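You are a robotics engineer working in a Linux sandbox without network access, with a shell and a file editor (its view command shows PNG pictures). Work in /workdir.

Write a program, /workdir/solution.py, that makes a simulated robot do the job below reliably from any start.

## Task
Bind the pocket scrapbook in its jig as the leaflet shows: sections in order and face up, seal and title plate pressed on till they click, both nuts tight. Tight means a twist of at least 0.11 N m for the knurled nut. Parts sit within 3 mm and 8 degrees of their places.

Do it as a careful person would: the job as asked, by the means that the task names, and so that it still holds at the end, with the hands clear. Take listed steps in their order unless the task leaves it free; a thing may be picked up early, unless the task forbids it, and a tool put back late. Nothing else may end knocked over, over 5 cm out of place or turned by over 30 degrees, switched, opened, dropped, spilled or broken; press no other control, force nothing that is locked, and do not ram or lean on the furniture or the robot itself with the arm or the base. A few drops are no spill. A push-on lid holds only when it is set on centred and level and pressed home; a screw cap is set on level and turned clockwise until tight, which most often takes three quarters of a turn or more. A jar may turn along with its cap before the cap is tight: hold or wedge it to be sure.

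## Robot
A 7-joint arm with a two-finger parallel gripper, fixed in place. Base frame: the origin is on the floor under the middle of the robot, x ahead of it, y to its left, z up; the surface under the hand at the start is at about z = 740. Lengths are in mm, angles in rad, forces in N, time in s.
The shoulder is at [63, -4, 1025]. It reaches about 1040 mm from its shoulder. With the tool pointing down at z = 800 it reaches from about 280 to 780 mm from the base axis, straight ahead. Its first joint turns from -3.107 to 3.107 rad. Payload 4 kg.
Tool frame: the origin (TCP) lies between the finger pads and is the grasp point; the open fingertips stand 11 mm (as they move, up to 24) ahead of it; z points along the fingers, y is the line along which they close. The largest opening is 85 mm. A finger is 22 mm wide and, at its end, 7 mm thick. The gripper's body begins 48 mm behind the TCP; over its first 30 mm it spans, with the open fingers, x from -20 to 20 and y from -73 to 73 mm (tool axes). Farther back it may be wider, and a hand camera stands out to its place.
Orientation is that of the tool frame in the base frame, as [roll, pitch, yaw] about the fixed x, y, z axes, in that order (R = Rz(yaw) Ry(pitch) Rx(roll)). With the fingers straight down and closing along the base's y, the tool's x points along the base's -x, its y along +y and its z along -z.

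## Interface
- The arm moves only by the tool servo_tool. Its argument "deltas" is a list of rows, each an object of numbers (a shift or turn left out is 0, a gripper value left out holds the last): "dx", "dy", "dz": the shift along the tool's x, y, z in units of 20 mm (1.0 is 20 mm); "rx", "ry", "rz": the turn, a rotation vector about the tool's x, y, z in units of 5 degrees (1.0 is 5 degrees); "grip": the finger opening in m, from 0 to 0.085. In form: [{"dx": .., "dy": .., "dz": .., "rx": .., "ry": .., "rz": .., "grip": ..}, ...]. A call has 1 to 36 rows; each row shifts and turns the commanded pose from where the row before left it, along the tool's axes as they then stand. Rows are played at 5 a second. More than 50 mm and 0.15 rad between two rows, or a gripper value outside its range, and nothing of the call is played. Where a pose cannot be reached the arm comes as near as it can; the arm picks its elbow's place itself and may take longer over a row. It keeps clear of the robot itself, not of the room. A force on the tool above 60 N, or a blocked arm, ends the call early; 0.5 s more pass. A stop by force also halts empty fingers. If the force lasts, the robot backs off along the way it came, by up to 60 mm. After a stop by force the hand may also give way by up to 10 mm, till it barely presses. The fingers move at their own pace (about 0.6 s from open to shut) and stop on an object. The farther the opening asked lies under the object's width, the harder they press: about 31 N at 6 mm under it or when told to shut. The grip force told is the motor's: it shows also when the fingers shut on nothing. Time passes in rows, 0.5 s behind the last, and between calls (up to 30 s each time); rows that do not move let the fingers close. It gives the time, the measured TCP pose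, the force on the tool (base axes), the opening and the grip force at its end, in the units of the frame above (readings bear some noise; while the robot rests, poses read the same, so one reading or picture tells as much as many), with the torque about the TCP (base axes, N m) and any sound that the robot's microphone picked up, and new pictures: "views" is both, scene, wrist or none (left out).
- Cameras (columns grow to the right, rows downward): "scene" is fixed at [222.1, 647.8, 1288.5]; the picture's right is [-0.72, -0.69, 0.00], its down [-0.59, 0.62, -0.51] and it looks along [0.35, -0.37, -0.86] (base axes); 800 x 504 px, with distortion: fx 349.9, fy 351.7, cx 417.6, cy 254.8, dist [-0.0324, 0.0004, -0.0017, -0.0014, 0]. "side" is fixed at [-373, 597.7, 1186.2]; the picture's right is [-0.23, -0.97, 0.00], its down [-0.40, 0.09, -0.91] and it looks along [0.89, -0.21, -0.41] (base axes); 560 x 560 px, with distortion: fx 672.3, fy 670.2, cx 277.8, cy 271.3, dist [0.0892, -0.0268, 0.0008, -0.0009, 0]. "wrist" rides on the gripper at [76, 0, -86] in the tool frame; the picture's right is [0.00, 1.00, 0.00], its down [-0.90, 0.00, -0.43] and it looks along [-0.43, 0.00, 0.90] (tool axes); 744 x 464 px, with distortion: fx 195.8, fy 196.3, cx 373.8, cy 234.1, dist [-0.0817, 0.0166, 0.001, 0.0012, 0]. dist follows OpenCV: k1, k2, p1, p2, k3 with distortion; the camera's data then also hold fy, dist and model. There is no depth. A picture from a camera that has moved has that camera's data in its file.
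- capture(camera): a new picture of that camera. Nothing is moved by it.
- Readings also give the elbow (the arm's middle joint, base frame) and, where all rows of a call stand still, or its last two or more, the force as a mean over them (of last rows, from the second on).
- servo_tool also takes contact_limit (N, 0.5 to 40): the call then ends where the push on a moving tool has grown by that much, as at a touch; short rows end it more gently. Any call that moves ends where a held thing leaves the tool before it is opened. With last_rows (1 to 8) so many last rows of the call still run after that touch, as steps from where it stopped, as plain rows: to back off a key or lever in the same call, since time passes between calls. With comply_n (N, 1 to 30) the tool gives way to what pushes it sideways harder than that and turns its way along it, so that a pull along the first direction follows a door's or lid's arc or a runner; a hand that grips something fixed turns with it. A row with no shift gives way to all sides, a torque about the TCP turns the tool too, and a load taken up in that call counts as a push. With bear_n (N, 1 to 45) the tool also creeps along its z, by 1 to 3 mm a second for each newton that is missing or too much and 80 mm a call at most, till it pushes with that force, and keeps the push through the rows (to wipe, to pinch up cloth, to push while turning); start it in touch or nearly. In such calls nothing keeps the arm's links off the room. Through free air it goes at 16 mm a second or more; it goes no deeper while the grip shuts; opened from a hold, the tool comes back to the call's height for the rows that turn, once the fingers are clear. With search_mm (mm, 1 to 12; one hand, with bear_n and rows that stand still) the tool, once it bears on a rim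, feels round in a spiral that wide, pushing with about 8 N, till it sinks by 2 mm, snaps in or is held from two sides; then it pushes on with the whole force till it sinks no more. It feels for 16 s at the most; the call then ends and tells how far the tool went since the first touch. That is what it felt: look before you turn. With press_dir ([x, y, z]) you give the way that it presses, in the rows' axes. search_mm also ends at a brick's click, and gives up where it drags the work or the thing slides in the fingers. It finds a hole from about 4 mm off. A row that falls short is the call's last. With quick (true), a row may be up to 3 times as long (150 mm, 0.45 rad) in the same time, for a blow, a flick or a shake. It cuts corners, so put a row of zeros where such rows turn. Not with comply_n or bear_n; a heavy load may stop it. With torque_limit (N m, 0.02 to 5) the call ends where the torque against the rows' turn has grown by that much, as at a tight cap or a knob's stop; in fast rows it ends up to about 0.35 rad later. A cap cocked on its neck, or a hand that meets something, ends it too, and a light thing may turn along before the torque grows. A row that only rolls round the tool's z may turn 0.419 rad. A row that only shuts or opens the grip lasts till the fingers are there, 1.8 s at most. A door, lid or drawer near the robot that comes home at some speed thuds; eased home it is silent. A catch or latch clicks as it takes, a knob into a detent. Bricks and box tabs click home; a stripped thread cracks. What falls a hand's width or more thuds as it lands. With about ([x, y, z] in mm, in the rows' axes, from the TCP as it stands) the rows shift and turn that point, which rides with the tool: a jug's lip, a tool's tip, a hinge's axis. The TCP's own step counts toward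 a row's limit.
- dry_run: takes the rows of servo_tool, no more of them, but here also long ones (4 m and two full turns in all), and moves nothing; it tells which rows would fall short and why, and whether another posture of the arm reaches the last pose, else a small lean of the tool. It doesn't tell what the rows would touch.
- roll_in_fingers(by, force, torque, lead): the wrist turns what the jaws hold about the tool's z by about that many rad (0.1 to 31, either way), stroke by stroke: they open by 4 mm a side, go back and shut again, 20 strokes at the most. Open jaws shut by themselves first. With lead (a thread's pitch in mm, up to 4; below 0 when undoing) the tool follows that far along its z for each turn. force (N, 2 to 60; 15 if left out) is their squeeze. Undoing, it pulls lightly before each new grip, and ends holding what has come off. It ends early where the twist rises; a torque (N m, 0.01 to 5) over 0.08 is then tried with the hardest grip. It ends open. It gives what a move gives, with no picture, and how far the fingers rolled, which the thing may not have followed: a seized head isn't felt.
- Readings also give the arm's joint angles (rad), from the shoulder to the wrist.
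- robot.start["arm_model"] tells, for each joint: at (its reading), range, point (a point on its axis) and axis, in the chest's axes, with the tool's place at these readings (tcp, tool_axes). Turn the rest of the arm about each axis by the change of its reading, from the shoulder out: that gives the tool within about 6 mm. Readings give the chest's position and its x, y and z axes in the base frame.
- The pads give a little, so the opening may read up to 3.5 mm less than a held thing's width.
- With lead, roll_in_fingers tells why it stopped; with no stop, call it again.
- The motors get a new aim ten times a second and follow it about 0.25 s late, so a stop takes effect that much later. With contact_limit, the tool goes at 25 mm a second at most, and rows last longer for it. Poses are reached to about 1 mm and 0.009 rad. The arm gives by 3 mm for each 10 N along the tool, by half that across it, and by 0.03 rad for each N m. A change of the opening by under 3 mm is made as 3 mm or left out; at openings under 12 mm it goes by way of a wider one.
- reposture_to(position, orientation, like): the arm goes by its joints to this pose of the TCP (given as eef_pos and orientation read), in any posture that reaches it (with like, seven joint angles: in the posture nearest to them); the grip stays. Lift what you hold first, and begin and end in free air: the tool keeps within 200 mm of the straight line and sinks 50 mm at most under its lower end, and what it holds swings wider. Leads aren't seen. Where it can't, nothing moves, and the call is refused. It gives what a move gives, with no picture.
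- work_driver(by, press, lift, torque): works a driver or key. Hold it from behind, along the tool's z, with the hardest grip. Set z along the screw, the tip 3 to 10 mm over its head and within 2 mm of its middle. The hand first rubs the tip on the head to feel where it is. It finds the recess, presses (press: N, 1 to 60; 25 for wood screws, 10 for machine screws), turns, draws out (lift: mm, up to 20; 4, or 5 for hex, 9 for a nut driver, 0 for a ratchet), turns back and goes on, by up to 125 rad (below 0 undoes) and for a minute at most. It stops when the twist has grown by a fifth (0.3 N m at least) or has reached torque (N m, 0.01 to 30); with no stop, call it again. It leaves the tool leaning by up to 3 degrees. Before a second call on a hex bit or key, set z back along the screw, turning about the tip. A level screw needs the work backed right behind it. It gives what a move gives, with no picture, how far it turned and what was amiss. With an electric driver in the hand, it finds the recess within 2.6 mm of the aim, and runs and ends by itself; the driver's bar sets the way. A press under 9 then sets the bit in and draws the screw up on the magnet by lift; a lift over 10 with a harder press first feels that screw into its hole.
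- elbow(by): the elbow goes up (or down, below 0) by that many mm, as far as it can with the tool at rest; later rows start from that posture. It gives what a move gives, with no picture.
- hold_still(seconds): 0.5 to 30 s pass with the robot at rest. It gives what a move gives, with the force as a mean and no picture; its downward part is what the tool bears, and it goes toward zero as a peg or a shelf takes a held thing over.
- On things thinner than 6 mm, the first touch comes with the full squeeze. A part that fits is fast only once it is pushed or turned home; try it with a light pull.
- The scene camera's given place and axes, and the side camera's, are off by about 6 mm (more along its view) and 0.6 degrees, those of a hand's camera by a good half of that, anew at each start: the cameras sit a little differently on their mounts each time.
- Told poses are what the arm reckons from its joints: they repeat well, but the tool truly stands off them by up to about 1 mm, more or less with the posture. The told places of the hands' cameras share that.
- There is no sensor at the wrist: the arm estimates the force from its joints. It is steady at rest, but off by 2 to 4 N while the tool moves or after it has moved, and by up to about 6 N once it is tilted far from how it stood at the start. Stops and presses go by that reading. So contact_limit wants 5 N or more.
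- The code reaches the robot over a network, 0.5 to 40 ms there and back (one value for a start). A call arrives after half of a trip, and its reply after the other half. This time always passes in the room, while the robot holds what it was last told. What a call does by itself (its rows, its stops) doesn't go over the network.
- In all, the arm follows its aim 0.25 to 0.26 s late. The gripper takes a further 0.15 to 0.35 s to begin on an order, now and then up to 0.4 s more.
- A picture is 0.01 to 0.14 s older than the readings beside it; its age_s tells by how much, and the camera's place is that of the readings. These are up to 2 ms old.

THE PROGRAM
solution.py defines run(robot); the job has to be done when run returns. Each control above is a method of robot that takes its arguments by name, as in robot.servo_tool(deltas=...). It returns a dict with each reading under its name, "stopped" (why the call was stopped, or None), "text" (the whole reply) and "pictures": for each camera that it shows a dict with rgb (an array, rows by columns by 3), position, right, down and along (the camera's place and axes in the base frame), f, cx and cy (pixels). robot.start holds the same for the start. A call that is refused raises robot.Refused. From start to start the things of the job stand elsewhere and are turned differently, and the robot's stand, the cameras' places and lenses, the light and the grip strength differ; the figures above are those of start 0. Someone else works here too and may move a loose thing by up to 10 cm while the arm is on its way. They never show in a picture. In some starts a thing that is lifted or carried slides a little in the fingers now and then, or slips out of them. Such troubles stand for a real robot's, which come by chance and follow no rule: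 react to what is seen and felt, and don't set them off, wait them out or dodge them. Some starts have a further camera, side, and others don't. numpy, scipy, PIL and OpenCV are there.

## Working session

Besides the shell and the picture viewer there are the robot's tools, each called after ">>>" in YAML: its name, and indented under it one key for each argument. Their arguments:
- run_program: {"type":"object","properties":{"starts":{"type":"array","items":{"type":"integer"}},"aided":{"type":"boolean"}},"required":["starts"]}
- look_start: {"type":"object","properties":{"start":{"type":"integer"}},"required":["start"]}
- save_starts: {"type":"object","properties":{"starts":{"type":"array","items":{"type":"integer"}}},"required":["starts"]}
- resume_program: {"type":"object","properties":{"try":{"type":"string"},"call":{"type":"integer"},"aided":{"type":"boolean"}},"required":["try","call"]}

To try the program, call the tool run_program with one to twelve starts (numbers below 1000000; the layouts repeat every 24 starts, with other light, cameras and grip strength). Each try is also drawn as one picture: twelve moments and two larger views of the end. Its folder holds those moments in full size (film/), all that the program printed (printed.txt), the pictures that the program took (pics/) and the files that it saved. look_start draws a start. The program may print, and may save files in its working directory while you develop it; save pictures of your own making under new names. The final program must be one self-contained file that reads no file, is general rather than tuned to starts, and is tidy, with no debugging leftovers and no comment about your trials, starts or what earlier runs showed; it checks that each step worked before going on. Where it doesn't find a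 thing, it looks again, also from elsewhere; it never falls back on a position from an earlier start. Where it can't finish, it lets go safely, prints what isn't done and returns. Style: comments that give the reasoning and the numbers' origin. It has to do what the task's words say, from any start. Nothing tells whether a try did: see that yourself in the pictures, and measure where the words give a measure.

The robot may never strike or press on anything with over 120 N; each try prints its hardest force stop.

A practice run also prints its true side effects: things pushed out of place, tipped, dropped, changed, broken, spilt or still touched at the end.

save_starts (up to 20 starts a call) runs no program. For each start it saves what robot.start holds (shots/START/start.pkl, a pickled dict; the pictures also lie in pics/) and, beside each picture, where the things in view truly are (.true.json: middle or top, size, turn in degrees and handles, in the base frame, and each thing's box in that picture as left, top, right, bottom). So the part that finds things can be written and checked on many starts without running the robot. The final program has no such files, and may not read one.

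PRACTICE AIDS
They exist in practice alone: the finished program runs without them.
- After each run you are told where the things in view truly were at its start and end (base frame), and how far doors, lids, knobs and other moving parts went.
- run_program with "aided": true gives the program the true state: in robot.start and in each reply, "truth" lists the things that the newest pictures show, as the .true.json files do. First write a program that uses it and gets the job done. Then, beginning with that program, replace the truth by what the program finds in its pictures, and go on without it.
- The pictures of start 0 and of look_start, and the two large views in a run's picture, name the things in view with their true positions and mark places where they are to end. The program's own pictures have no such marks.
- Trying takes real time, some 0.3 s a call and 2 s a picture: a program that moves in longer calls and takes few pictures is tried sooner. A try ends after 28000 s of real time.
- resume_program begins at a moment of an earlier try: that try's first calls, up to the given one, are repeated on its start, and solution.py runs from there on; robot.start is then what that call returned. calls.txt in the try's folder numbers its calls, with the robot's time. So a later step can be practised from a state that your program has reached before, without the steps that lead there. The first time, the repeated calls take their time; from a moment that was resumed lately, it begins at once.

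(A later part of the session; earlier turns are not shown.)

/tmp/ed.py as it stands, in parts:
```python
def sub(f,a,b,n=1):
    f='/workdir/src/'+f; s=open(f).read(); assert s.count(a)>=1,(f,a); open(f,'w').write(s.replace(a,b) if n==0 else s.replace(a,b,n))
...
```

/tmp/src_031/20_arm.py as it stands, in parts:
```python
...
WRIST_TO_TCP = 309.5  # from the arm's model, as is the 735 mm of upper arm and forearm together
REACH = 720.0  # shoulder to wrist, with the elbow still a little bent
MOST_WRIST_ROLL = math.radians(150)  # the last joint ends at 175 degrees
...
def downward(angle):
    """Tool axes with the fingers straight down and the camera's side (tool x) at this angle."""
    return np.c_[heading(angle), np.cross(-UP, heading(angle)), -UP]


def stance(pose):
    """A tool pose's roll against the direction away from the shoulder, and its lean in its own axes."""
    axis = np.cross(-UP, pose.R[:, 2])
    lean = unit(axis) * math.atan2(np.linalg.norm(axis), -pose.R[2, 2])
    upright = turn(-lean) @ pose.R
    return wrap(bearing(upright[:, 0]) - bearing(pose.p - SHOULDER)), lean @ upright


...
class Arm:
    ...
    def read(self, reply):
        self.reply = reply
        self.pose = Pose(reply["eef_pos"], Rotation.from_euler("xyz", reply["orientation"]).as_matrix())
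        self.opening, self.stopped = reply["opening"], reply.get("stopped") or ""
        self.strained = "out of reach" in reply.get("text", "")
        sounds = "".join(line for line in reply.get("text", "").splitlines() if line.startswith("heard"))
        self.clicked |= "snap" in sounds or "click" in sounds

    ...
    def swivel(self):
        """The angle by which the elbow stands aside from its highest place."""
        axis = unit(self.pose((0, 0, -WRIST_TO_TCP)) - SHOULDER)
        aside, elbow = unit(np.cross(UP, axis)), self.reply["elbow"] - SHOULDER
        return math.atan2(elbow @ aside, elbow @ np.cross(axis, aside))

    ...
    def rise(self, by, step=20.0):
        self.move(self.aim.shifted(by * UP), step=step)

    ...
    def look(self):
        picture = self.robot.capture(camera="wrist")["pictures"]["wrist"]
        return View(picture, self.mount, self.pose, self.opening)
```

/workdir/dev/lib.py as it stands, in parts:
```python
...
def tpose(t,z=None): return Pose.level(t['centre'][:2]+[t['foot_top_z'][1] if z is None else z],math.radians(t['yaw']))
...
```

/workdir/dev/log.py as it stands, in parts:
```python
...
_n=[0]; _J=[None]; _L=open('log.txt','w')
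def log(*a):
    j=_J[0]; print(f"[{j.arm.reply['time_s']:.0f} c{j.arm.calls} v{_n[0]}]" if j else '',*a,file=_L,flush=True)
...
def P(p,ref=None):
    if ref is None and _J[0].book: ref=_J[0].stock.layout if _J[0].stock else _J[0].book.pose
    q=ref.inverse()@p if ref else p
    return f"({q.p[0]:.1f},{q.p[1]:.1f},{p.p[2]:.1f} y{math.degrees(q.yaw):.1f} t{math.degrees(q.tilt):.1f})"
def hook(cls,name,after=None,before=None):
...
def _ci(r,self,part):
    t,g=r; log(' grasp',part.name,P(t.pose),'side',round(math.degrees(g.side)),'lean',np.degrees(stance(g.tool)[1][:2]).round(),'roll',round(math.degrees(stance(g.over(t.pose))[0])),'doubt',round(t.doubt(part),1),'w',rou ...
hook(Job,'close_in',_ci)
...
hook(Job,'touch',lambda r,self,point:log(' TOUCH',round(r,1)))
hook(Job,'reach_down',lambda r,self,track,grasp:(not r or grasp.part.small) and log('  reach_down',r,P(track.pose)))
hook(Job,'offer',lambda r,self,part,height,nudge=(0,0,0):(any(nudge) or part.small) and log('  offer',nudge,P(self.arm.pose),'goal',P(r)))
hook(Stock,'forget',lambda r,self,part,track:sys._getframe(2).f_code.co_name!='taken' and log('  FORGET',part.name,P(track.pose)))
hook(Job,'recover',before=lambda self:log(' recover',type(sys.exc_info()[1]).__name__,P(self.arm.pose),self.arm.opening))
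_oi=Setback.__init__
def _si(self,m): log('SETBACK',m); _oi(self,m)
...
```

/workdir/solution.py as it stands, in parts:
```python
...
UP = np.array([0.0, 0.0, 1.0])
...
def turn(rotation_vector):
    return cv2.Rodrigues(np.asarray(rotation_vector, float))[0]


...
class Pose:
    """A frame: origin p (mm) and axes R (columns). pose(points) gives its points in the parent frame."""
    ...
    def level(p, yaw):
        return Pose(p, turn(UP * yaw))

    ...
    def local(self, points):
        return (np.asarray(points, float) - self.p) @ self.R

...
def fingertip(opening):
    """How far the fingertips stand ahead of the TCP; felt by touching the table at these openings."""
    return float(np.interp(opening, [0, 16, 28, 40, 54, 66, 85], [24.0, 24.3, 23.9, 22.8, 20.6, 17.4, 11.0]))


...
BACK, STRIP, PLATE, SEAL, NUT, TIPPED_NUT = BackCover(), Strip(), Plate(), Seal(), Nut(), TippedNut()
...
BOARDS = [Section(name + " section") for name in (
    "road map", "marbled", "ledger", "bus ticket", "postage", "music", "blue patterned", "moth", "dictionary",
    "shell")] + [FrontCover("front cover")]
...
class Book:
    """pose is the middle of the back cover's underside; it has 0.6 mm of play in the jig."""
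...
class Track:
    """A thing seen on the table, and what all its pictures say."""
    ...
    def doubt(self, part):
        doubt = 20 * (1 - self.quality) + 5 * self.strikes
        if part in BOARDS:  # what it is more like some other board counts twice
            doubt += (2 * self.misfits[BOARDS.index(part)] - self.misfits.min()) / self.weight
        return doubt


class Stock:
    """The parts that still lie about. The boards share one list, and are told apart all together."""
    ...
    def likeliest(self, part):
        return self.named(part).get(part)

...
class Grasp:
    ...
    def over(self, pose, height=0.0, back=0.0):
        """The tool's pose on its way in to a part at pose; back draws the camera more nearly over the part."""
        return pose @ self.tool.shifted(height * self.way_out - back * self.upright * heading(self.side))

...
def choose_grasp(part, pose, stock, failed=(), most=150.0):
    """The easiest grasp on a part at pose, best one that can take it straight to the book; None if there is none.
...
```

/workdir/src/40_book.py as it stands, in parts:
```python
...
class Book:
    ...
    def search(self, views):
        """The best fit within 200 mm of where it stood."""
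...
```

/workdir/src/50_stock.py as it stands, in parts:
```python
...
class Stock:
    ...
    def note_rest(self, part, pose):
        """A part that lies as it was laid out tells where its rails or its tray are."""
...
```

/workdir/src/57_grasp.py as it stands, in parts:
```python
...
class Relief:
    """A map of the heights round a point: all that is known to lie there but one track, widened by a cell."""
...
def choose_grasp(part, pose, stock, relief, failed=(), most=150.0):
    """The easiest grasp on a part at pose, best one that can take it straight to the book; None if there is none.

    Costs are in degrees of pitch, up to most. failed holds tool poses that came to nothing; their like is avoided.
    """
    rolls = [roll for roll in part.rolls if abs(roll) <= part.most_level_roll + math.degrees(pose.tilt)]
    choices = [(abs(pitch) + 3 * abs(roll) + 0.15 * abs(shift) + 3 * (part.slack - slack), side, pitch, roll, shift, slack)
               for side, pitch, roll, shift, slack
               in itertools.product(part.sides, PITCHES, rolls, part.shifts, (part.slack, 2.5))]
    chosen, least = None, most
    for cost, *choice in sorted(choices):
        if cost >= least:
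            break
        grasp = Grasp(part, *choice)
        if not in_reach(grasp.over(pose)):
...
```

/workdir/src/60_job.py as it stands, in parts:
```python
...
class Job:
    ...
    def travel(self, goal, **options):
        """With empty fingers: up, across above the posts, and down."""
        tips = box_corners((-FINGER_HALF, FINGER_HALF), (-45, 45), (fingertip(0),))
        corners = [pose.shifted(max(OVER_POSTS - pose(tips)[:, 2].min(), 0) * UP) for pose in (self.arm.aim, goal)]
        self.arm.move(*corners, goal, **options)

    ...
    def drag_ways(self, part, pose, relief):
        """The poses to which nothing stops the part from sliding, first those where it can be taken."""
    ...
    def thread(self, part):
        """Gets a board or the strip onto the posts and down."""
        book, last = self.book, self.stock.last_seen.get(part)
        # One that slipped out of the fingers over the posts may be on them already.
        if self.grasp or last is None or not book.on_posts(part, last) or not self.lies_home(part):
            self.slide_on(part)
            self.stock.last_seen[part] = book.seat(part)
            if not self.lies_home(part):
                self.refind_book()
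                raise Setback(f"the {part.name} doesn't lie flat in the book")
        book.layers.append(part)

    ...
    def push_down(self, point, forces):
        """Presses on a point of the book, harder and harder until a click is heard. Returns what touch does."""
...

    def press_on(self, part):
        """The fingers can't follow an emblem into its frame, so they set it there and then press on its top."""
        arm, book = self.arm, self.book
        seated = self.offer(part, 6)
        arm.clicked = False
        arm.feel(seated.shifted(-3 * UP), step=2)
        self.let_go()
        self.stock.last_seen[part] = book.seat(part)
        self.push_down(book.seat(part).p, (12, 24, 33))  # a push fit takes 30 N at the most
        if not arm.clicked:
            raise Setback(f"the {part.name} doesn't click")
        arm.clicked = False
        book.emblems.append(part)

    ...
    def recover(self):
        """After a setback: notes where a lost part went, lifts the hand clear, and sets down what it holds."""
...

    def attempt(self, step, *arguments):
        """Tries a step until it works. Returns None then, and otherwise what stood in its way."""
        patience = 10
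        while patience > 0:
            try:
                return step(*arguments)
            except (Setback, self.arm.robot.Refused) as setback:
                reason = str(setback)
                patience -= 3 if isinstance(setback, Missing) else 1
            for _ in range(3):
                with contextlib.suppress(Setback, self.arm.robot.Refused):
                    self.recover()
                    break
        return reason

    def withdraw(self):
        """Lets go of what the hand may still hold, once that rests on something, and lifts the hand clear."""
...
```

View /workdir/view/a.png

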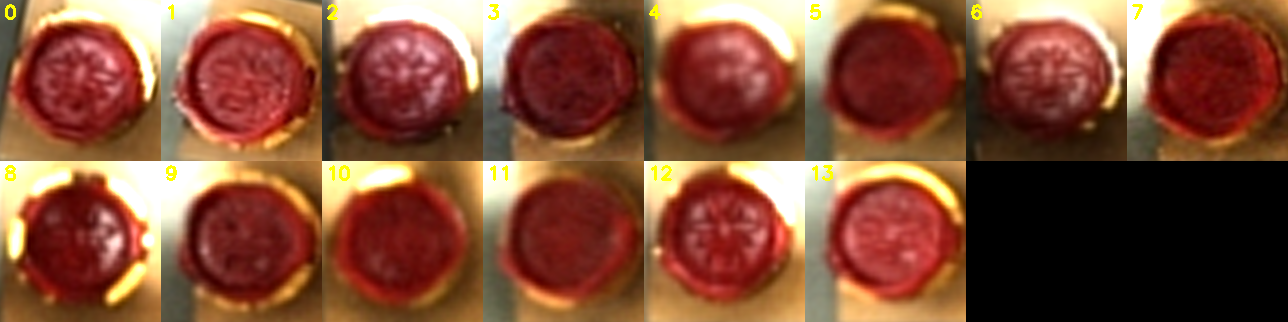

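```bash
cd /workdir; python - <<'E'
import sys; sys.path.insert(0,'/tmp')
from ed import *
f='60_job.py'
sub(f,'''    def press_on(self, part):''','''    def look_at_seal(self):
        """With the fingers hanging beside the book, the camera gets within 60 mm of the seal."""
        seat, R = self.book.seat(SEAL), downward(self.book.pose.yaw + math.pi / 2)
        self.travel(Pose(seat.p + 60 * UP - R @ CAMERA_ON_HAND, R), grip=50)
        return self.arm.look()

    def press_on(self, part):''')
sub(f,'''        self.stock.last_seen[part] = book.seat(part)
        self.push_down(''','''        self.stock.last_seen[part] = book.seat(part)
        if part is SEAL:
            arm.rise(20)
            self.look_at_seal()
        self.push_down(''')
sub('20_arm.py','''REACH = 720.0''','''CAMERA_ON_HAND = np.array([76.0, 0.0, -86.0])
REACH = 720.0''')
s=open('/workdir/dev/log.py').read()
s=s.replace("'doubt',round(t.doubt(part),1),'w',round(t.weight,2))","'cover',round(g.cover,1),'open',g.opening,'at',g.over(Pose((0,0,0)))((0,0,fingertip(g.width)))[:2].round(),'doubt',round(t.doubt(part),1))")
s=s.replace("hook(Stock,'forget',lambda r,self,part,track:sys._getframe(2).f_code.co_name!='taken'","hook(Stock,'forget',lambda r,self,part,track:sys._getframe(2).f_code.co_name!='take'")
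s=s.replace("(not r or grasp.part.small) and log('  reach_down',r,P(track.pose))","(not r or grasp.part.small or grasp.cover<6) and log('  reach_down',r,P(track.pose),'over goal',round(track.pose.local(self.arm.pose.p)[2]-grasp.tool.p[2],1))")
s=s.replace("_oi=Setback","hook(Arm,'straighten',lambda r,self:log('  straighten swivel',round(self.swivel(),2)))\nhook(Job,'nut_is_on',lambda r,self:r and log('  NUT IS ON'))\nhook(Arm,'raise_elbow',before=lambda self:abs(self.swivel())>.35 and log('  elbow',round(self.swivel(),2)))\n_oi=Setback")
open('/workdir/dev/log.py','w').write(s)
open('/workdir/dev/drop.py','w').write('''

# ---- dev harness: drops parts on purpose, logs the truth, and goes on after a failed step
DROP=0.6
_rng=[None]; _budget=[None]; _dropped=set(); _T=open('truth.jsonl','w'); _want=[None]
def _took(r,self,part):
    key=(part,len(self.book.nuts))
    _budget[0]=int(_rng[0].integers(2,75)) if key not in _dropped and _rng[0].random()<DROP and part is not TIPPED_NUT else None
    _dropped.add(key)
hook(Job,'take',_took)
hook(Job,'let_go',before=lambda self:_budget.__setitem__(0,None))
_TN={'seal':'bee seal medallion','brass strip':'brass spine strip'}
def run(robot):
    _rng[0]=np.random.default_rng(int(abs(robot.start['pictures']['scene']['position'][0])*1000))
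    servo,capture=robot.servo_tool,robot.capture
    def dropping(deltas,**k):
        j=_J[0]
        if _budget[0] is None or not j.grasp: return servo(deltas=deltas,**k)
        if _budget[0]>=len(deltas) or 'bear_n' in k:
            _budget[0]=max(_budget[0]-len(deltas),0); return servo(deltas=deltas,**k)
        n,_budget[0]=_budget[0],None
        rows=[dict(r) for r in deltas[:n+3]]; rows[n]['grip']=min(j.grasp.width+9,85)/1000
        servo(deltas=rows,**k); servo(deltas=[{},{}]); j.arm.calls+=2
        r=dict(servo(deltas=[{}])); r['stopped']='the held thing left the tool (injected)'; _want[0]=[j.grasp.part,1]
        log('DROPPED',j.grasp.part.name,'book top',round(j.book.top),'in',[f.name for f in traceback.extract_stack() if f.name in('carry','settle','feel','put_down','approach','offer')])
        return r
    def looking(**k):
        r=capture(**k); T=r.get('truth')
        if T:
            print(json.dumps(dict(view=_n[0],truth=T)),file=_T,flush=True)
            if _want[0] and _want[0][1]:
                for t in (T.values() if isinstance(T,dict) else T):
                    if t['name']==_TN.get(_want[0][0].name,_want[0][0].name):
                        _want[0][1]=0; log('  TRUTH',P(Pose.level(t['centre'],math.radians(t['yaw']))),'tilt',t['tilt'],t['foot_top_z'])
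        return r
    robot.servo_tool,robot.capture=dropping,looking
    job=Job(robot); failed=[]
    steps=[(job.find_jig,),(job.lay_back_cover,),(job.survey_boards,),*((job.thread,b) for b in BOARDS),(job.press_on,PLATE),(job.press_on,SEAL),(job.thread,STRIP),(job.screw_on_nut,),(job.screw_on_nut,)]
    for k,step in enumerate(steps):
        try: trouble=job.attempt(*step)
        except Exception: log(traceback.format_exc()); trouble='exception'; job.recover()
        if trouble:
            log('FAILED',trouble); failed.append(getattr(step[-1],'name',step[0].__name__)); job.failed.clear(); job.withdraw()
            if k<3: break
    job.withdraw(); log('END',f'cpu {time.process_time():.0f}'); print('failed:',failed)
''')
E
cat dev/build.sh; sed -i 's/^    def attempt(self, step, \*arguments):/&/' src/60_job.py; cat dev/log.py dev/drop.py > /tmp/ld.py; bash dev/build.sh /tmp/ld.py; python -c "
import ast;ast.parse(open('solution.py').read())"; cat > dev/t74.py <<'E'
from t61 import *
lay=Pose.level((425,470,758),0); book=Book(lay); book.layers=[BACK]; st=Stock(book,np.ones(3)*150)
T=tr(0)
for b in BOARDS:
    t=T[b.name.replace(' section','')]; k=Track(tpose(t,751+b.thick)); k.quality=.9; k.misfits=np.array([0 if o is b else 30. for o in BOARDS]); k.weight=1; st.boards.append(k); st.note_rest(b,k.pose)
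def show(part,pose,track=None):
    t0=time.time(); r=Relief(st,pose.p,track); t1=time.time(); g=choose_grasp(part,pose,st,r)
    print(part.name,lay.local(pose.p).round(),f'{t1-t0:.2f} {time.time()-t1:.2f}s',g and (np.degrees(stance(g.tool)[1][:2]).round(),round(g.cover,1),round(g.room,1),g.opening,g.over(Pose((0,0,0)))((0,0,fingertip(g.width))).round(1),g.upright))
    return r
for b in BOARDS: k=st.likeliest(b); show(b,k.pose,k)
b=BOARDS[0]; j=Job.__new__(Job); j.stock=st
for pose in (Pose(lay((-66,0,-4)),turn((0,-.35,0))),Pose(lay((-80,0,-13.6))),Pose(lay((-80,50,-13.6))),Pose(lay((0,-100,-4)),turn((.2,0,0)))):
    r=show(b,pose); t0=time.time(); a=next(j.drag_ways(b,pose,r),None); print('   drag',a and lay.local(a.p).round(),round(time.time()-t0,1))
E
cd dev; python t74.py
```

```text
#!/bin/bash
# build.sh [extra files]: concatenates src/*.py (+extras) into solution.py
cd /workdir; cat src/*.py "$@" > solution.py; python -m py_compile solution.py && wc -l solution.py
2305 solution.py
road map section [192.   9.  -3.] 0.22 0.02s (array([0., 6.]), np.float64(9.8), np.float64(2.4), 68, array([ 0. ,  1.1, -8.9]), True)
marbled section [-332. -122.   -3.] 0.13 0.01s (array([0., 0.]), np.float64(8.9), np.float64(3.5), 68, array([ 0. ,  0. , -8.9]), True)
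ledger section [ 200. -130.   -3.] 0.16 0.01s (array([0., 0.]), np.float64(8.9), np.float64(3.5), 68, array([ 0. ,  0. , -8.9]), True)
bus ticket section [-149.    9.   -3.] 0.19 0.00s (array([0., 0.]), np.float64(8.9), np.float64(3.5), 68, array([ 0. ,  0. , -8.9]), True)
postage section [280.  14.  -3.] 0.16 0.29s (array([ 0., 25.]), np.float64(7.4), np.float64(0.5), 68, array([ -0. , -40.4,  -3.9]), False)
music section [-244. -126.   -3.] 0.13 0.00s (array([0., 0.]), np.float64(8.9), np.float64(3.5), 68, array([ 0. ,  0. , -8.9]), True)
blue patterned section [104.   4.  -3.] 0.19 0.01s (array([0., 0.]), np.float64(8.9), np.float64(3.5), 68, array([ 0. ,  0. , -8.9]), True)
moth section [-325.   18.   -3.] 0.14 0.00s (array([0., 0.]), np.float64(8.9), np.float64(3.5), 68, array([ 0. ,  0. , -8.9]), True)
dictionary section [ 288. -125.   -3.] 0.15 0.02s (array([-2.,  3.]), np.float64(8.4), np.float64(1.7), 68, array([ -0. , -11.4,  -8.9]), True)
shell section [-237.   14.   -3.] 0.13 0.00s (array([0., 0.]), np.float64(8.9), np.float64(3.5), 68, array([ 0. ,  0. , -8.9]), True)
front cover [ 112. -135.   -4.] 0.18 0.01s (array([0., 0.]), np.float64(7.5), np.float64(3.5), 70, array([ 0. ,  0. , -7.5]), True)
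road map section [-66.   0.  -4.] 0.25 0.33s (array([0., 0.]), np.float64(2.2), np.float64(0.5), 59, array([ 0. ,  0. , -2.2]), True)
   drag [-66.  25.  -4.] 0.3
road map section [-80.   0. -14.] 0.23 0.58s None
   drag [-80.  50. -14.] 1.3
road map section [-80.  50. -14.] 0.18 0.19s (array([0., 0.]), np.float64(3.9), np.float64(0.5), 68, array([ 0. , 45. , -3.9]), False)
   drag [-80.  75. -14.] 0.2
road map section [   0. -100.   -4.] 0.21 0.01s (array([0., 0.]), np.float64(8.9), np.float64(3.1), 68, array([ 0. ,  0. , -8.9]), True)
   drag [  25. -100.   -4.] 0.0
```

```bash
cd /workdir; sed -i 's/+ 0.15 \* abs(shift) +/+ shift ** 2 \/ 100 +/' src/57_grasp.py; bash dev/build.sh /tmp/ld.py
```

```text
2305 solution.py
```

>>> run_program:
  starts: [120,121,122,123,124,125,126,127]
  aided: true

```text
start 120: the program ran to its end; ended at 5300 s after 2645 calls; force stops 0; side effects: none; picture: runs/031_start120/film.png
truly, at the start (base frame, mm): binding jig middle [425.0, 470.0, 751.0], turned 0.0 degrees; back cover middle [269.0, 339.0, 783.0], turned -3.0 degrees; road map section middle [617.0, 479.0, 753.0], turned 1.0 degrees; marbled section middle [93.0, 348.0, 753.0], turned -2.0 degrees; ledger section middle [625.0, 339.0, 753.0], turned 5.0 degrees; bus ticket section middle [276.0, 479.0, 753.0], turned -4.0 degrees; postage section middle [705.0, 484.0, 753.0], turned 1.0 degrees; music section middle [181.0, 344.0, 753.0], turned -2.0 degrees; blue patterned section middle [529.0, 474.0, 753.0], turned 5.0 degrees; moth section middle [100.0, 488.0, 753.0], turned -4.0 degrees; dictionary section middle [713.0, 344.0, 753.0], turned 1.0 degrees; shell section middle [188.0, 484.0, 753.0], turned -2.0 degrees; front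 cover middle [537.0, 334.0, 753.0], turned 3.0 degrees; brass spine strip middle [410.0, 597.0, 752.0], turned 82.0 degrees; bee seal medallion middle [380.0, 349.0, 754.0], turned 5.0 degrees; title plate middle [444.0, 355.0, 753.0], turned 5.0 degrees
truly, at the end (base frame, mm): binding jig middle [423.0, 470.0, 751.0], turned -1.0 degrees; back cover middle [423.0, 470.0, 789.0], turned -1.0 degrees; road map section middle [423.0, 470.0, 763.0], turned -1.0 degrees; marbled section middle [350.0, 562.0, 751.0], turned 174.0 degrees; ledger section middle [423.0, 469.0, 767.0], turned -2.0 degrees; bus ticket section middle [423.0, 469.0, 772.0], turned -2.0 degrees; postage section middle [423.0, 469.0, 776.0], turned -2.0 degrees; music section middle [423.0, 469.0, 781.0], turned -2.0 degrees; blue patterned section middle [424.0, 469.0, 785.0], turned -2.0 degrees; moth section middle [424.0, 470.0, 789.0], turned -2.0 degrees; dictionary section middle [424.0, 470.0, 794.0], turned -2.0 degrees; shell section middle [423.0, 469.0, 798.0], turned -2.0 degrees; front cover middle [423.0, 469.0, 803.0], turned -2.0 degrees; brass spine strip middle [404.0, 470.0, 805.0], turned 178.0 degrees; bee seal medallion middle [432.0, 445.0, 807.0], turned -15.0 degrees; title plate middle [433.0, 493.0, 806.0], turned -2.0 degrees
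failed: ['marbled section', 'screw_on_nut', 'screw_on_nut']

start 121: the program ran to its end; ended at 4814 s after 1000 calls; force stops 0; side effects: none; picture: runs/031_start121/film.png
truly, at the start (base frame, mm): binding jig middle [425.0, 470.0, 751.0], turned 0.0 degrees; back cover middle [298.0, 362.0, 780.0], turned 68.0 degrees; road map section middle [634.0, 502.0, 753.0], turned -1.0 degrees; marbled section middle [121.0, 389.0, 753.0], turned -4.0 degrees; ledger section middle [637.0, 362.0, 753.0], turned 3.0 degrees; bus ticket section middle [309.0, 513.0, 753.0], turned -6.0 degrees; postage section middle [722.0, 505.0, 753.0], turned -1.0 degrees; music section middle [209.0, 381.0, 753.0], turned -4.0 degrees; blue patterned section middle [546.0, 500.0, 753.0], turned 3.0 degrees; moth section middle [134.0, 529.0, 753.0], turned -6.0 degrees; dictionary section middle [725.0, 365.0, 753.0], turned -1.0 degrees; shell section middle [222.0, 521.0, 753.0], turned -4.0 degrees; front cover middle [549.0, 360.0, 753.0], turned 1.0 degrees; brass spine strip middle [421.0, 596.0, 752.0], turned 87.0 degrees; bee seal medallion middle [406.0, 315.0, 754.0], turned -10.0 degrees; title plate middle [469.0, 304.0, 753.0], turned -10.0 degrees
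truly, at the end (base frame, mm): binding jig middle [444.0, 494.0, 751.0], turned 0.0 degrees; back cover middle [443.0, 493.0, 789.0], turned 0.0 degrees; road map section middle [443.0, 494.0, 763.0], turned 0.0 degrees; marbled section middle [443.0, 494.0, 768.0], turned 0.0 degrees; ledger section middle [443.0, 493.0, 772.0], turned 0.0 degrees; bus ticket section middle [443.0, 493.0, 777.0], turned 0.0 degrees; postage section middle [444.0, 493.0, 781.0], turned 0.0 degrees; music section middle [444.0, 493.0, 786.0], turned 0.0 degrees; blue patterned section middle [444.0, 494.0, 790.0], turned 0.0 degrees; moth section middle [443.0, 494.0, 794.0], turned -1.0 degrees; dictionary section middle [443.0, 494.0, 799.0], turned 0.0 degrees; shell section middle [443.0, 493.0, 803.0], turned 0.0 degrees; front cover middle [443.0, 493.0, 808.0], turned 0.0 degrees; brass spine strip middle [424.0, 494.0, 810.0], turned 180.0 degrees; bee seal medallion middle [452.0, 469.0, 812.0], turned -10.0 degrees; title plate middle [452.0, 517.0, 811.0], turned 0.0 degrees
failed: ['screw_on_nut']

start 122: the program ran to its end; ended at 3128 s after 1529 calls; force stops 1, the hardest at 60 N; side effects: none; picture: runs/031_start122/film.png
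truly, at the start (base frame, mm): binding jig middle [425.0, 470.0, 751.0], turned 0.0 degrees; back cover middle [272.0, 334.0, 783.0], turned 172.0 degrees; road map section middle [628.0, 544.0, 753.0], turned 14.0 degrees; marbled section middle [71.0, 354.0, 753.0], turned -7.0 degrees; ledger section middle [667.0, 410.0, 753.0], turned 18.0 degrees; bus ticket section middle [265.0, 468.0, 753.0], turned -9.0 degrees; postage section middle [713.0, 569.0, 753.0], turned 14.0 degrees; music section middle [158.0, 342.0, 753.0], turned -7.0 degrees; blue patterned section middle [544.0, 520.0, 753.0], turned 18.0 degrees; moth section middle [90.0, 492.0, 753.0], turned -9.0 degrees; dictionary section middle [752.0, 434.0, 753.0], turned 14.0 degrees; shell section middle [177.0, 480.0, 753.0], turned -7.0 degrees; front cover middle [582.0, 386.0, 753.0], turned 16.0 degrees; brass spine strip middle [392.0, 591.0, 752.0], turned 102.0 degrees; bee seal medallion middle [396.0, 309.0, 754.0], turned -13.0 degrees; title plate middle [459.0, 295.0, 753.0], turned -13.0 degrees
truly, at the end (base frame, mm): binding jig middle [425.0, 470.0, 751.0], turned 0.0 degrees; back cover middle [425.0, 470.0, 789.0], turned 0.0 degrees; road map section middle [426.0, 469.0, 763.0], turned 0.0 degrees; marbled section middle [425.0, 470.0, 767.0], turned 0.0 degrees; ledger section middle [425.0, 470.0, 772.0], turned 1.0 degrees; bus ticket section middle [425.0, 471.0, 776.0], turned 1.0 degrees; postage section middle [426.0, 471.0, 781.0], turned 1.0 degrees; music section middle [344.0, 325.0, 744.0], turned -16.0 degrees; blue patterned section middle [426.0, 471.0, 785.0], turned 1.0 degrees; moth section middle [425.0, 471.0, 789.0], turned 1.0 degrees; dictionary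 section middle [726.0, 433.0, 753.0], turned 11.0 degrees; shell section middle [437.0, 469.0, 794.0], turned 1.0 degrees; front cover middle [426.0, 471.0, 798.0], turned 1.0 degrees; brass spine strip middle [407.0, 471.0, 801.0], turned -179.0 degrees; bee seal medallion middle [359.0, 301.0, 751.0], turned 172.0 degrees; title plate middle [434.0, 495.0, 802.0], turned 1.0 degrees
failed: ['music section', 'dictionary section', 'seal', 'screw_on_nut', 'screw_on_nut']

start 123: the program ran to its end; ended at 3589 s after 2156 calls; force stops 0; side effects: none; picture: runs/031_start123/film.png
truly, at the start (base frame, mm): binding jig middle [385.0, -492.0, 751.0], turned -135.0 degrees; back cover middle [636.0, -208.0, 777.0], turned 87.0 degrees; road map section middle [239.0, -677.0, 753.0], turned -149.0 degrees; marbled section middle [553.0, -252.0, 753.0], turned -130.0 degrees; ledger section middle [162.0, -560.0, 753.0], turned -145.0 degrees; bus ticket section middle [545.0, -477.0, 753.0], turned -132.0 degrees; postage section middle [166.0, -725.0, 753.0], turned -149.0 degrees; music section middle [496.0, -319.0, 753.0], turned -130.0 degrees; blue patterned section middle [313.0, -628.0, 753.0], turned -145.0 degrees; moth section middle [660.0, -343.0, 753.0], turned -132.0 degrees; dictionary section middle [89.0, -608.0, 753.0], turned -149.0 degrees; shell section middle [602.0, -410.0, 753.0], turned -130.0 degrees; front cover middle [235.0, -511.0, 753.0], turned -147.0 degrees; brass spine strip middle [470.0, -574.0, 752.0], turned -35.0 degrees; bee seal medallion middle [321.0, -340.0, 754.0], turned -155.0 degrees; title plate middle [263.0, -367.0, 753.0], turned -155.0 degrees
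truly, at the end (base frame, mm): binding jig middle [385.0, -492.0, 751.0], turned -135.0 degrees; back cover middle [256.0, -437.0, 774.0], turned 127.0 degrees; road map section middle [255.0, -435.0, 747.0], turned 126.0 degrees; marbled section middle [254.0, -436.0, 752.0], turned 127.0 degrees; ledger section middle [255.0, -436.0, 756.0], turned 128.0 degrees; bus ticket section middle [255.0, -437.0, 760.0], turned 127.0 degrees; postage section middle [126.0, -459.0, 743.0], turned -98.0 degrees; music section middle [255.0, -437.0, 765.0], turned 128.0 degrees; blue patterned section middle [255.0, -437.0, 769.0], turned 128.0 degrees; moth section middle [255.0, -437.0, 773.0], turned 128.0 degrees; dictionary section middle [257.0, -437.0, 778.0], turned 126.0 degrees; shell section middle [257.0, -437.0, 782.0], turned 126.0 degrees; front cover middle [258.0, -438.0, 787.0], turned 126.0 degrees; brass spine strip middle [269.0, -453.0, 787.0], turned 126.0 degrees; bee seal medallion middle [272.0, -416.0, 791.0], turned 120.0 degrees; title plate middle [233.0, -445.0, 791.0], turned 126.0 degrees
failed: ['postage section', 'screw_on_nut', 'screw_on_nut']

start 124: the program ran to its end; ended at 2830 s after 1238 calls; force stops 0; side effects: none; picture: runs/031_start124/film.png
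truly, at the start (base frame, mm): binding jig middle [470.0, -375.0, 751.0], turned -90.0 degrees; back cover middle [369.0, -242.0, 783.0], turned -98.0 degrees; road map section middle [541.0, -617.0, 753.0], turned -95.0 degrees; marbled section middle [393.0, -68.0, 753.0], turned -97.0 degrees; ledger section middle [401.0, -610.0, 753.0], turned -91.0 degrees; bus ticket section middle [507.0, -261.0, 753.0], turned -99.0 degrees; postage section middle [537.0, -705.0, 753.0], turned -95.0 degrees; music section middle [381.0, -155.0, 753.0], turned -97.0 degrees; blue patterned section middle [545.0, -529.0, 753.0], turned -91.0 degrees; moth section middle [531.0, -87.0, 753.0], turned -99.0 degrees; dictionary section middle [397.0, -698.0, 753.0], turned -95.0 degrees; shell section middle [519.0, -174.0, 753.0], turned -97.0 degrees; front cover middle [405.0, -522.0, 753.0], turned -93.0 degrees; brass spine strip middle [634.0, -390.0, 752.0], turned -9.0 degrees; bee seal medallion middle [336.0, -377.0, 754.0], turned -99.0 degrees; title plate middle [326.0, -440.0, 753.0], turned -99.0 degrees
truly, at the end (base frame, mm): binding jig middle [470.0, -375.0, 751.0], turned -90.0 degrees; back cover middle [470.0, -375.0, 789.0], turned -91.0 degrees; road map section middle [471.0, -375.0, 763.0], turned -90.0 degrees; marbled section middle [371.0, -522.0, 742.0], turned -87.0 degrees; ledger section middle [471.0, -375.0, 767.0], turned -90.0 degrees; bus ticket section middle [471.0, -375.0, 772.0], turned -90.0 degrees; postage section middle [470.0, -375.0, 776.0], turned -90.0 degrees; music section middle [470.0, -375.0, 781.0], turned -90.0 degrees; blue patterned section middle [471.0, -375.0, 785.0], turned -90.0 degrees; moth section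 middle [470.0, -375.0, 789.0], turned -90.0 degrees; dictionary section middle [470.0, -375.0, 794.0], turned -90.0 degrees; shell section middle [470.0, -375.0, 798.0], turned -90.0 degrees; front cover middle [470.0, -375.0, 803.0], turned -90.0 degrees; brass spine strip middle [612.0, -397.0, 747.0], turned -1.0 degrees; bee seal medallion middle [446.0, -384.0, 807.0], turned -89.0 degrees; title plate middle [494.0, -384.0, 806.0], turned -90.0 degrees
failed: ['marbled section', 'brass strip', 'screw_on_nut', 'screw_on_nut']

start 125: the program ran to its end; ended at 7865 s after 3705 calls; force stops 1, the hardest at 60 N; side effects: none; picture: runs/031_start125/film.png
truly, at the start (base frame, mm): binding jig middle [387.0, 446.0, 751.0], turned 2.0 degrees; back cover middle [390.0, 611.0, 784.0], turned -89.0 degrees; road map section middle [621.0, 478.0, 753.0], turned -6.0 degrees; marbled section middle [30.0, 371.0, 753.0], turned 5.0 degrees; ledger section middle [612.0, 338.0, 753.0], turned -2.0 degrees; bus ticket section middle [197.0, 522.0, 753.0], turned 3.0 degrees; postage section middle [709.0, 472.0, 753.0], turned -6.0 degrees; music section middle [118.0, 377.0, 753.0], turned 5.0 degrees; blue patterned section middle [533.0, 484.0, 753.0], turned -2.0 degrees; moth section middle [21.0, 511.0, 753.0], turned 3.0 degrees; dictionary section middle [699.0, 332.0, 753.0], turned -6.0 degrees; shell section middle [109.0, 516.0, 753.0], turned 5.0 degrees; front cover middle [524.0, 344.0, 753.0], turned -4.0 degrees; brass spine strip middle [450.0, 619.0, 752.0], turned 88.0 degrees; bee seal medallion middle [318.0, 285.0, 754.0], turned -2.0 degrees; title plate middle [382.0, 283.0, 753.0], turned -2.0 degrees
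truly, at the end (base frame, mm): binding jig middle [394.0, 430.0, 751.0], turned 9.0 degrees; back cover middle [299.0, 467.0, 783.0], turned -86.0 degrees; road map section middle [305.0, 468.0, 758.0], turned -86.0 degrees; marbled section middle [31.0, 372.0, 758.0], turned 5.0 degrees; ledger section middle [303.0, 468.0, 762.0], turned -86.0 degrees; bus ticket section middle [302.0, 468.0, 766.0], turned -86.0 degrees; postage section middle [301.0, 468.0, 770.0], turned -86.0 degrees; music section middle [30.0, 390.0, 753.0], turned 5.0 degrees; blue patterned section middle [471.0, 439.0, 749.0], turned 8.0 degrees; moth section middle [300.0, 468.0, 774.0], turned -86.0 degrees; dictionary section middle [299.0, 467.0, 779.0], turned -87.0 degrees; shell section middle [298.0, 467.0, 783.0], turned -87.0 degrees; front cover middle [297.0, 467.0, 787.0], turned -87.0 degrees; brass spine strip middle [458.0, 398.0, 748.0], turned -171.0 degrees; bee seal medallion middle [273.0, 457.0, 786.0], turned -89.0 degrees; title plate middle [320.0, 459.0, 796.0], turned -88.0 degrees
failed: ['marbled section', 'music section', 'blue patterned section', 'brass strip', 'screw_on_nut', 'screw_on_nut']

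start 126: the program ran to its end; ended at 2488 s after 1610 calls; force stops 0; side effects: none; picture: runs/031_start126/film.png
truly, at the start (base frame, mm): binding jig middle [425.0, 470.0, 751.0], turned 0.0 degrees; back cover middle [261.0, 325.0, 783.0], turned -17.0 degrees; road map section middle [630.0, 484.0, 753.0], turned -7.0 degrees; marbled section middle [93.0, 377.0, 753.0], turned -16.0 degrees; ledger section middle [618.0, 344.0, 753.0], turned -3.0 degrees; bus ticket section middle [302.0, 459.0, 753.0], turned -18.0 degrees; postage section middle [717.0, 476.0, 753.0], turned -7.0 degrees; music section middle [177.0, 351.0, 753.0], turned -16.0 degrees; blue patterned section middle [542.0, 491.0, 753.0], turned -3.0 degrees; moth section middle [134.0, 511.0, 753.0], turned -18.0 degrees; dictionary section middle [706.0, 337.0, 753.0], turned -7.0 degrees; shell section middle [218.0, 485.0, 753.0], turned -16.0 degrees; front cover middle [531.0, 351.0, 753.0], turned -5.0 degrees; brass spine strip middle [420.0, 594.0, 752.0], turned 76.0 degrees; bee seal medallion middle [390.0, 292.0, 754.0], turned 14.0 degrees; title plate middle [453.0, 308.0, 753.0], turned 14.0 degrees
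truly, at the end (base frame, mm): binding jig middle [425.0, 470.0, 751.0], turned 0.0 degrees; back cover middle [425.0, 470.0, 789.0], turned 0.0 degrees; road map section middle [425.0, 470.0, 763.0], turned 0.0 degrees; marbled section middle [425.0, 470.0, 767.0], turned 0.0 degrees; ledger section middle [426.0, 469.0, 772.0], turned 1.0 degrees; bus ticket section middle [426.0, 469.0, 776.0], turned 0.0 degrees; postage section middle [426.0, 469.0, 781.0], turned 0.0 degrees; music section middle [425.0, 469.0, 785.0], turned 1.0 degrees; blue patterned section middle [425.0, 470.0, 789.0], turned 0.0 degrees; moth section middle [425.0, 470.0, 794.0], turned 0.0 degrees; dictionary section middle [425.0, 470.0, 798.0], turned 0.0 degrees; shell section middle [425.0, 469.0, 803.0], turned -1.0 degrees; front cover middle [425.0, 469.0, 807.0], turned -1.0 degrees; brass spine strip middle [284.0, 420.0, 741.0], turned 153.0 degrees; bee seal medallion middle [348.0, 449.0, 743.0], turned 166.0 degrees; title plate middle [434.0, 494.0, 812.0], turned -1.0 degrees
failed: ['seal', 'screw_on_nut', 'screw_on_nut']

start 127: the program ran to its end; ended at 5931 s after 2225 calls; force stops 0; side effects: none; picture: runs/031_start127/film.png
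truly, at the start (base frame, mm): binding jig middle [361.0, 525.0, 751.0], turned 6.0 degrees; back cover middle [-43.0, 523.0, 774.0], turned 102.0 degrees; road map section middle [604.0, 518.0, 753.0], turned 1.0 degrees; marbled section middle [37.0, 395.0, 753.0], turned -3.0 degrees; ledger section middle [612.0, 379.0, 753.0], turned 5.0 degrees; bus ticket section middle [223.0, 522.0, 753.0], turned -5.0 degrees; postage section middle [691.0, 523.0, 753.0], turned 1.0 degrees; music section middle [125.0, 389.0, 753.0], turned -3.0 degrees; blue patterned section middle [516.0, 513.0, 753.0], turned 5.0 degrees; moth section middle [47.0, 535.0, 753.0], turned -5.0 degrees; dictionary section middle [699.0, 384.0, 753.0], turned 1.0 degrees; shell section middle [135.0, 528.0, 753.0], turned -3.0 degrees; front cover middle [524.0, 374.0, 753.0], turned 3.0 degrees; brass spine strip middle [377.0, 655.0, 752.0], turned 94.0 degrees; bee seal medallion middle [358.0, 350.0, 754.0], turned 9.0 degrees; title plate middle [421.0, 361.0, 753.0], turned 9.0 degrees
truly, at the end (base frame, mm): binding jig middle [263.0, 548.0, 751.0], turned 3.0 degrees; back cover middle [183.0, 612.0, 784.0], turned -157.0 degrees; road map section middle [190.0, 611.0, 759.0], turned -158.0 degrees; marbled section middle [189.0, 611.0, 763.0], turned -157.0 degrees; ledger section middle [340.0, 552.0, 742.0], turned 3.0 degrees; bus ticket section middle [464.0, 580.0, 742.0], turned 1.0 degrees; postage section middle [188.0, 611.0, 767.0], turned -157.0 degrees; music section middle [186.0, 611.0, 771.0], turned -157.0 degrees; blue patterned section middle [185.0, 611.0, 775.0], turned -157.0 degrees; moth section middle [184.0, 612.0, 780.0], turned -157.0 degrees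; dictionary section middle [335.0, 550.0, 754.0], turned 3.0 degrees; shell section middle [183.0, 613.0, 784.0], turned -158.0 degrees; front cover middle [181.0, 613.0, 788.0], turned -158.0 degrees; brass spine strip middle [376.0, 678.0, 748.0], turned 93.0 degrees; bee seal medallion middle [164.0, 632.0, 787.0], turned -156.0 degrees; title plate middle [181.0, 587.0, 792.0], turned -158.0 degrees
failed: ['music section', 'blue patterned section', 'dictionary section', 'brass strip', 'screw_on_nut', 'screw_on_nut']
```

```bash
cd /workdir; cat > dev/drops.py <<'E'
import re,sys,glob
for d in sorted(glob.glob(f'/workdir/runs/{sys.argv[1]}_start*')):
    if len(sys.argv)>2 and not any(d.endswith(a) for a in sys.argv[2:]): continue
    print('##',d[-8:]); steps=[]
    for l in open(d+'/log.txt'):
        if '] == ' in l: steps.append([l])
        elif steps: steps[-1].append(l)
    for k,s in enumerate(steps):
        t=''.join(s); v=int(re.search(r' v(\d+)\]',s[0])[1]); v1=int(re.findall(r' v(\d+)\]',t)[-1])
        dr=[l for l in s if 'left the tool' in l and 'STOP' in l]; bad='FAILED' in t
        if not dr and not bad and 'SETBACK' not in t: continue
        name=re.search(r'== (\w+) ?(.*?) ?cpu',s[0]); tr=re.search(r'TRUTH \((\S+?)\.\d,(\S+?)\.\d,(\S+?)\.\d y(\S+?)\.\d .*?tilt (\S+)',t)
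        at=[','.join(re.search(r'\((-?\d+)\.\d,(-?\d+)\.\d,(\d+)\.\d y',l).groups())+('' if 'injected' in l else '*') for l in dr]
        print(f"{'X' if bad else ' '} {(name[2] or name[1])[:9]:9s} v{v}-{v1} {' '.join(at)} ->",','.join(tr.groups()) if tr else '?',*(f'{k}{t.count(w)}' for k,w in (('g','  grasp '),('D','DRAG'),('F','FORGET'),('A','SET ASIDE'),('S','SETBACK'),('R','REFIND')) if t.count(w)), (re.search(r'FAILED (.*)',t)[1][:34] if bad else ''))
E
python dev/drops.py 031
```

```text
## start120
  road map  v34-47 55,-16,791 -> 69,-21,759,-0,3 g2 S1 
X marbled s v47-141 0,1,843 -> 47,1,761,-179,162 g1 F1 S4 the marbled section is not in sigh
  bus ticke v149-304 -12,-134,791 -82,-152,795* -> -71,-134,753,6,23 g39 D15 F23 A4 S5 R1 
  music sec v315-502 13,-3,804 -62,3,804* -> 42,-13,774,-0,22 g28 D15 F34 A2 S8 R1 
  blue patt v502-514 67,-19,790 -> 66,-21,757,-1,8 g2 S1 
  moth sect v514-522 -1,13,830 -> -2,1,790,-1,0 g1 F1 S1 
  shell sec v530-544 94,-112,791 -> 100,-136,757,-1,4 g2 F2 S1 
  seal      v573-622  -> ? g2 D6 F8 S2 
  brass str v622-670 -63,-5,847 -> -64,27,775,90,42 g2 D1 F10 S2 
X screw_on_ v670-683  -> ? g2 A1 S10 R1 the nut isn't tight
X screw_on_ v683-683  -> ? S10 the nut isn't tight
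## start121
  lay_back_ v8-23 -66,73,890 -> -51,58,778,-2,17 g2 S1 R1 
  road map  v45-60 209,30,777 -> 209,31,753,-0,0 g3 A1 S1 
  bus ticke v76-88 -103,-22,790 -> -113,25,753,-5,0 g2 S1 
  moth sect v115-128 93,5,790 -> 94,4,757,0,8 g2 F1 S1 
  brass str v167-183 -34,-41,802 -> -46,-45,741,-162,0 g3 A1 S1 
X screw_on_ v189-208  -> ? g2 D1 F1 A1 S10 the nut isn't tight
## start122
  ledger se v57-72 113,-43,792 -> 169,-44,758,9,0 g3 A1 S1 
  bus ticke v72-79 1,0,834 -> -0,-0,777,0,0 g1 S1 
  postage s v79-93  -> ? g2 D1 F1 A1 S1 
X music sec v93-104 0,-131,789* -> ? g3 D1 F2 S10 the arm can't get there
  blue patt v104-187 76,-19,791 -> 76,-17,749,-0,14 g17 D11 F14 A1 S3 
X dictionar v195-198  -> ? D1 F1 S10 the arm can't get there
  shell sec v198-204 0,-0,843* -> ? g1 S1 
  front cov v204-214 -0,1,839 -> -1,1,799,-0,0 g1 S1 R1 
X seal      v220-329  -> ? F1 S4 the seal is not in sight
  brass str v329-345 -47,-54,847 -> -47,-51,759,-179,0 g3 A1 S1 
X screw_on_ v345-355 -148,150,796* -> ? g2 S10 the nut isn't tight
X screw_on_ v355-355  -> ? S10 the nut isn't tight
## start123
  lay_back_ v8-22 -20,0,806 -> 0,-0,792,-1,5 g2 S1 
X postage s v72-195 29,-21,812 -> 75,-6,753,-11,18 g10 D32 F34 S5 found no way to take the postage s
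  blue patt v203-210 0,1,830 -> -0,-0,785,-0,0 g1 S1 
  moth sect v210-217 -0,-0,839 -> -0,-0,790,-0,0 g1 S1 
  brass str v291-336 -54,-66,801 -> -60,-65,741,5,180 g4 F3 A2 S24 
X screw_on_ v336-472 -50,-43,832 -> ? g8 D10 F47 A1 S9 found no way to take the tipped nu
X screw_on_ v472-639 141,-120,793* -> ? g12 D9 F60 A1 S10 R3 found no way to take the tipped nu
## start124
X marbled s v43-121 70,-18,790 -> 84,-65,744,0,4 g1 D18 F12 S4 the marbled section is not in sigh
  bus ticke v131-154 69,-20,790 -> 70,-21,754,0,16 g2 D1 F8 S1 
  music sec v166-174 0,1,800 -> -0,-0,781,0,0 g1 S1 
  shell sec v202-209 0,1,840 -> -0,0,809,1,16 g1 S1 
  front cov v209-251 73,-15,794 -> 77,-15,747,0,0 g7 D3 F7 S1 
  title pla v251-261 105,-134,838 -> 66,-95,742,-0,0 g2 S1 
X brass str v267-337 37,114,794* -> ? g1 F30 S4 found no way to take the brass str
X screw_on_ v337-344  -> ? g1 F1 S10 the nut isn't tight
X screw_on_ v344-344  -> ? S10 the nut isn't tight
## start125
  lay_back_ v8-23 -17,0,816 -> 0,-0,790,-0,0 g2 S1 
  road map  v41-53 164,3,791 -> 220,16,753,-7,0 g2 S1 
X marbled s v53-219 -237,-80,790 -> -275,-74,758,1,0 g10 F1 A9 S10 the marbled section doesn't go ont
  ledger se v219-226 -0,0,830 -> -0,0,768,-0,0 g1 S1 
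  bus ticke v226-238 -147,-24,790 -> -161,19,753,-0,0 g2 F1 S1 
X music sec v249-645  -> ? F21 S4 the music section is not in sight
X blue patt v645-848 69,-18,790 -> 83,-9,749,-0,13 g52 D32 F35 S8 the fingers don't get round the bl
  moth sect v848-854 -0,1,842 -> -1,0,811,-0,23 g1 S1 
  dictionar v854-860 -1,-12,842 -> -0,0,785,-0,0 g1 S1 
X brass str v888-1049 100,-89,795 -> 92,-48,755,152,10 g2 F18 S4 found no way to take the brass str
X screw_on_ v1049-1138  -> ? g10 A9 S10 R8 the book is not in sight
X screw_on_ v1138-1238  -> ? g10 A10 S10 R10 the book is not in sight
## start126
  road map  v34-42 -0,-13,816 -> -0,-0,763,-0,0 g1 S1 
  bus ticke v58-72 80,-134,791 -> 29,-132,754,-1,13 g2 F1 S1 
  music sec v83-90 -0,-0,839 -> -0,0,785,0,0 g1 S1 
  moth sect v98-110 -139,-101,790 -> -166,-77,753,-4,0 g2 F1 S1 
  dictionar v110-123 197,-99,791 -> 234,-107,752,-4,6 g2 F1 S1 
  front cov v131-178 79,-17,790 -> 77,-14,752,-0,21 g11 D3 F6 A1 S1 
  title pla v178-227 -48,17,794 -> -59,-15,752,0,48 g3 D7 F18 A1 S3 
X seal      v227-311 -47,-26,837 -> -77,-20,745,166,171 g1 S4 the seal is not in sight
  brass str v311-352 12,80,806 -> 11,93,741,94,0 g8 D4 F7 A1 S1 
X screw_on_ v352-468 -19,34,851 -20,35,858* -> ? g5 D5 F48 S11 found no way to take the tipped nu
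X screw_on_ v468-548  -> ? F60 S8 found no way to take the tipped nu
## start127
  ledger se v50-56 -0,0,841 -> 16,-4,772,-0,0 g1 S1 
  bus ticke v56-62 -0,0,842 -> 15,-4,777,-0,0 g1 S1 
  postage s v62-137  -> ? g3 D1 F1 A1 S3 R3 
X music sec v137-279 -7,-58,789 -> 2,-105,744,-3,2 g2 D3 F29 S5 R1 found no way to take the music sec
X blue patt v279-462  -> ? g1 D1 F7 S4 R2 the blue patterned section is not 
  moth sect v462-469 -96,34,839 -> -95,34,785,-3,0 g1 S1 
X dictionar v469-532 -81,16,826 -> -76,27,790,-3,0 g1 D1 F30 S4 found no way to take the dictionar
  title pla v551-583 42,-169,795* -83,57,818 -> -84,56,799,-2,0 g3 F5 S2 
  seal      v583-600 -14,-105,828 -> -53,-105,743,17,0 g2 S1 
X brass str v600-680  -> ? g5 D5 F20 S4 found no way to take the brass str
X screw_on_ v680-694 -224,26,795* -111,70,859* -112,70,899* -> ? g2 F3 S11 the nut isn't tight
X screw_on_ v694-794  -> ? D1 F55 S7 found no way to take the tipped nu
```

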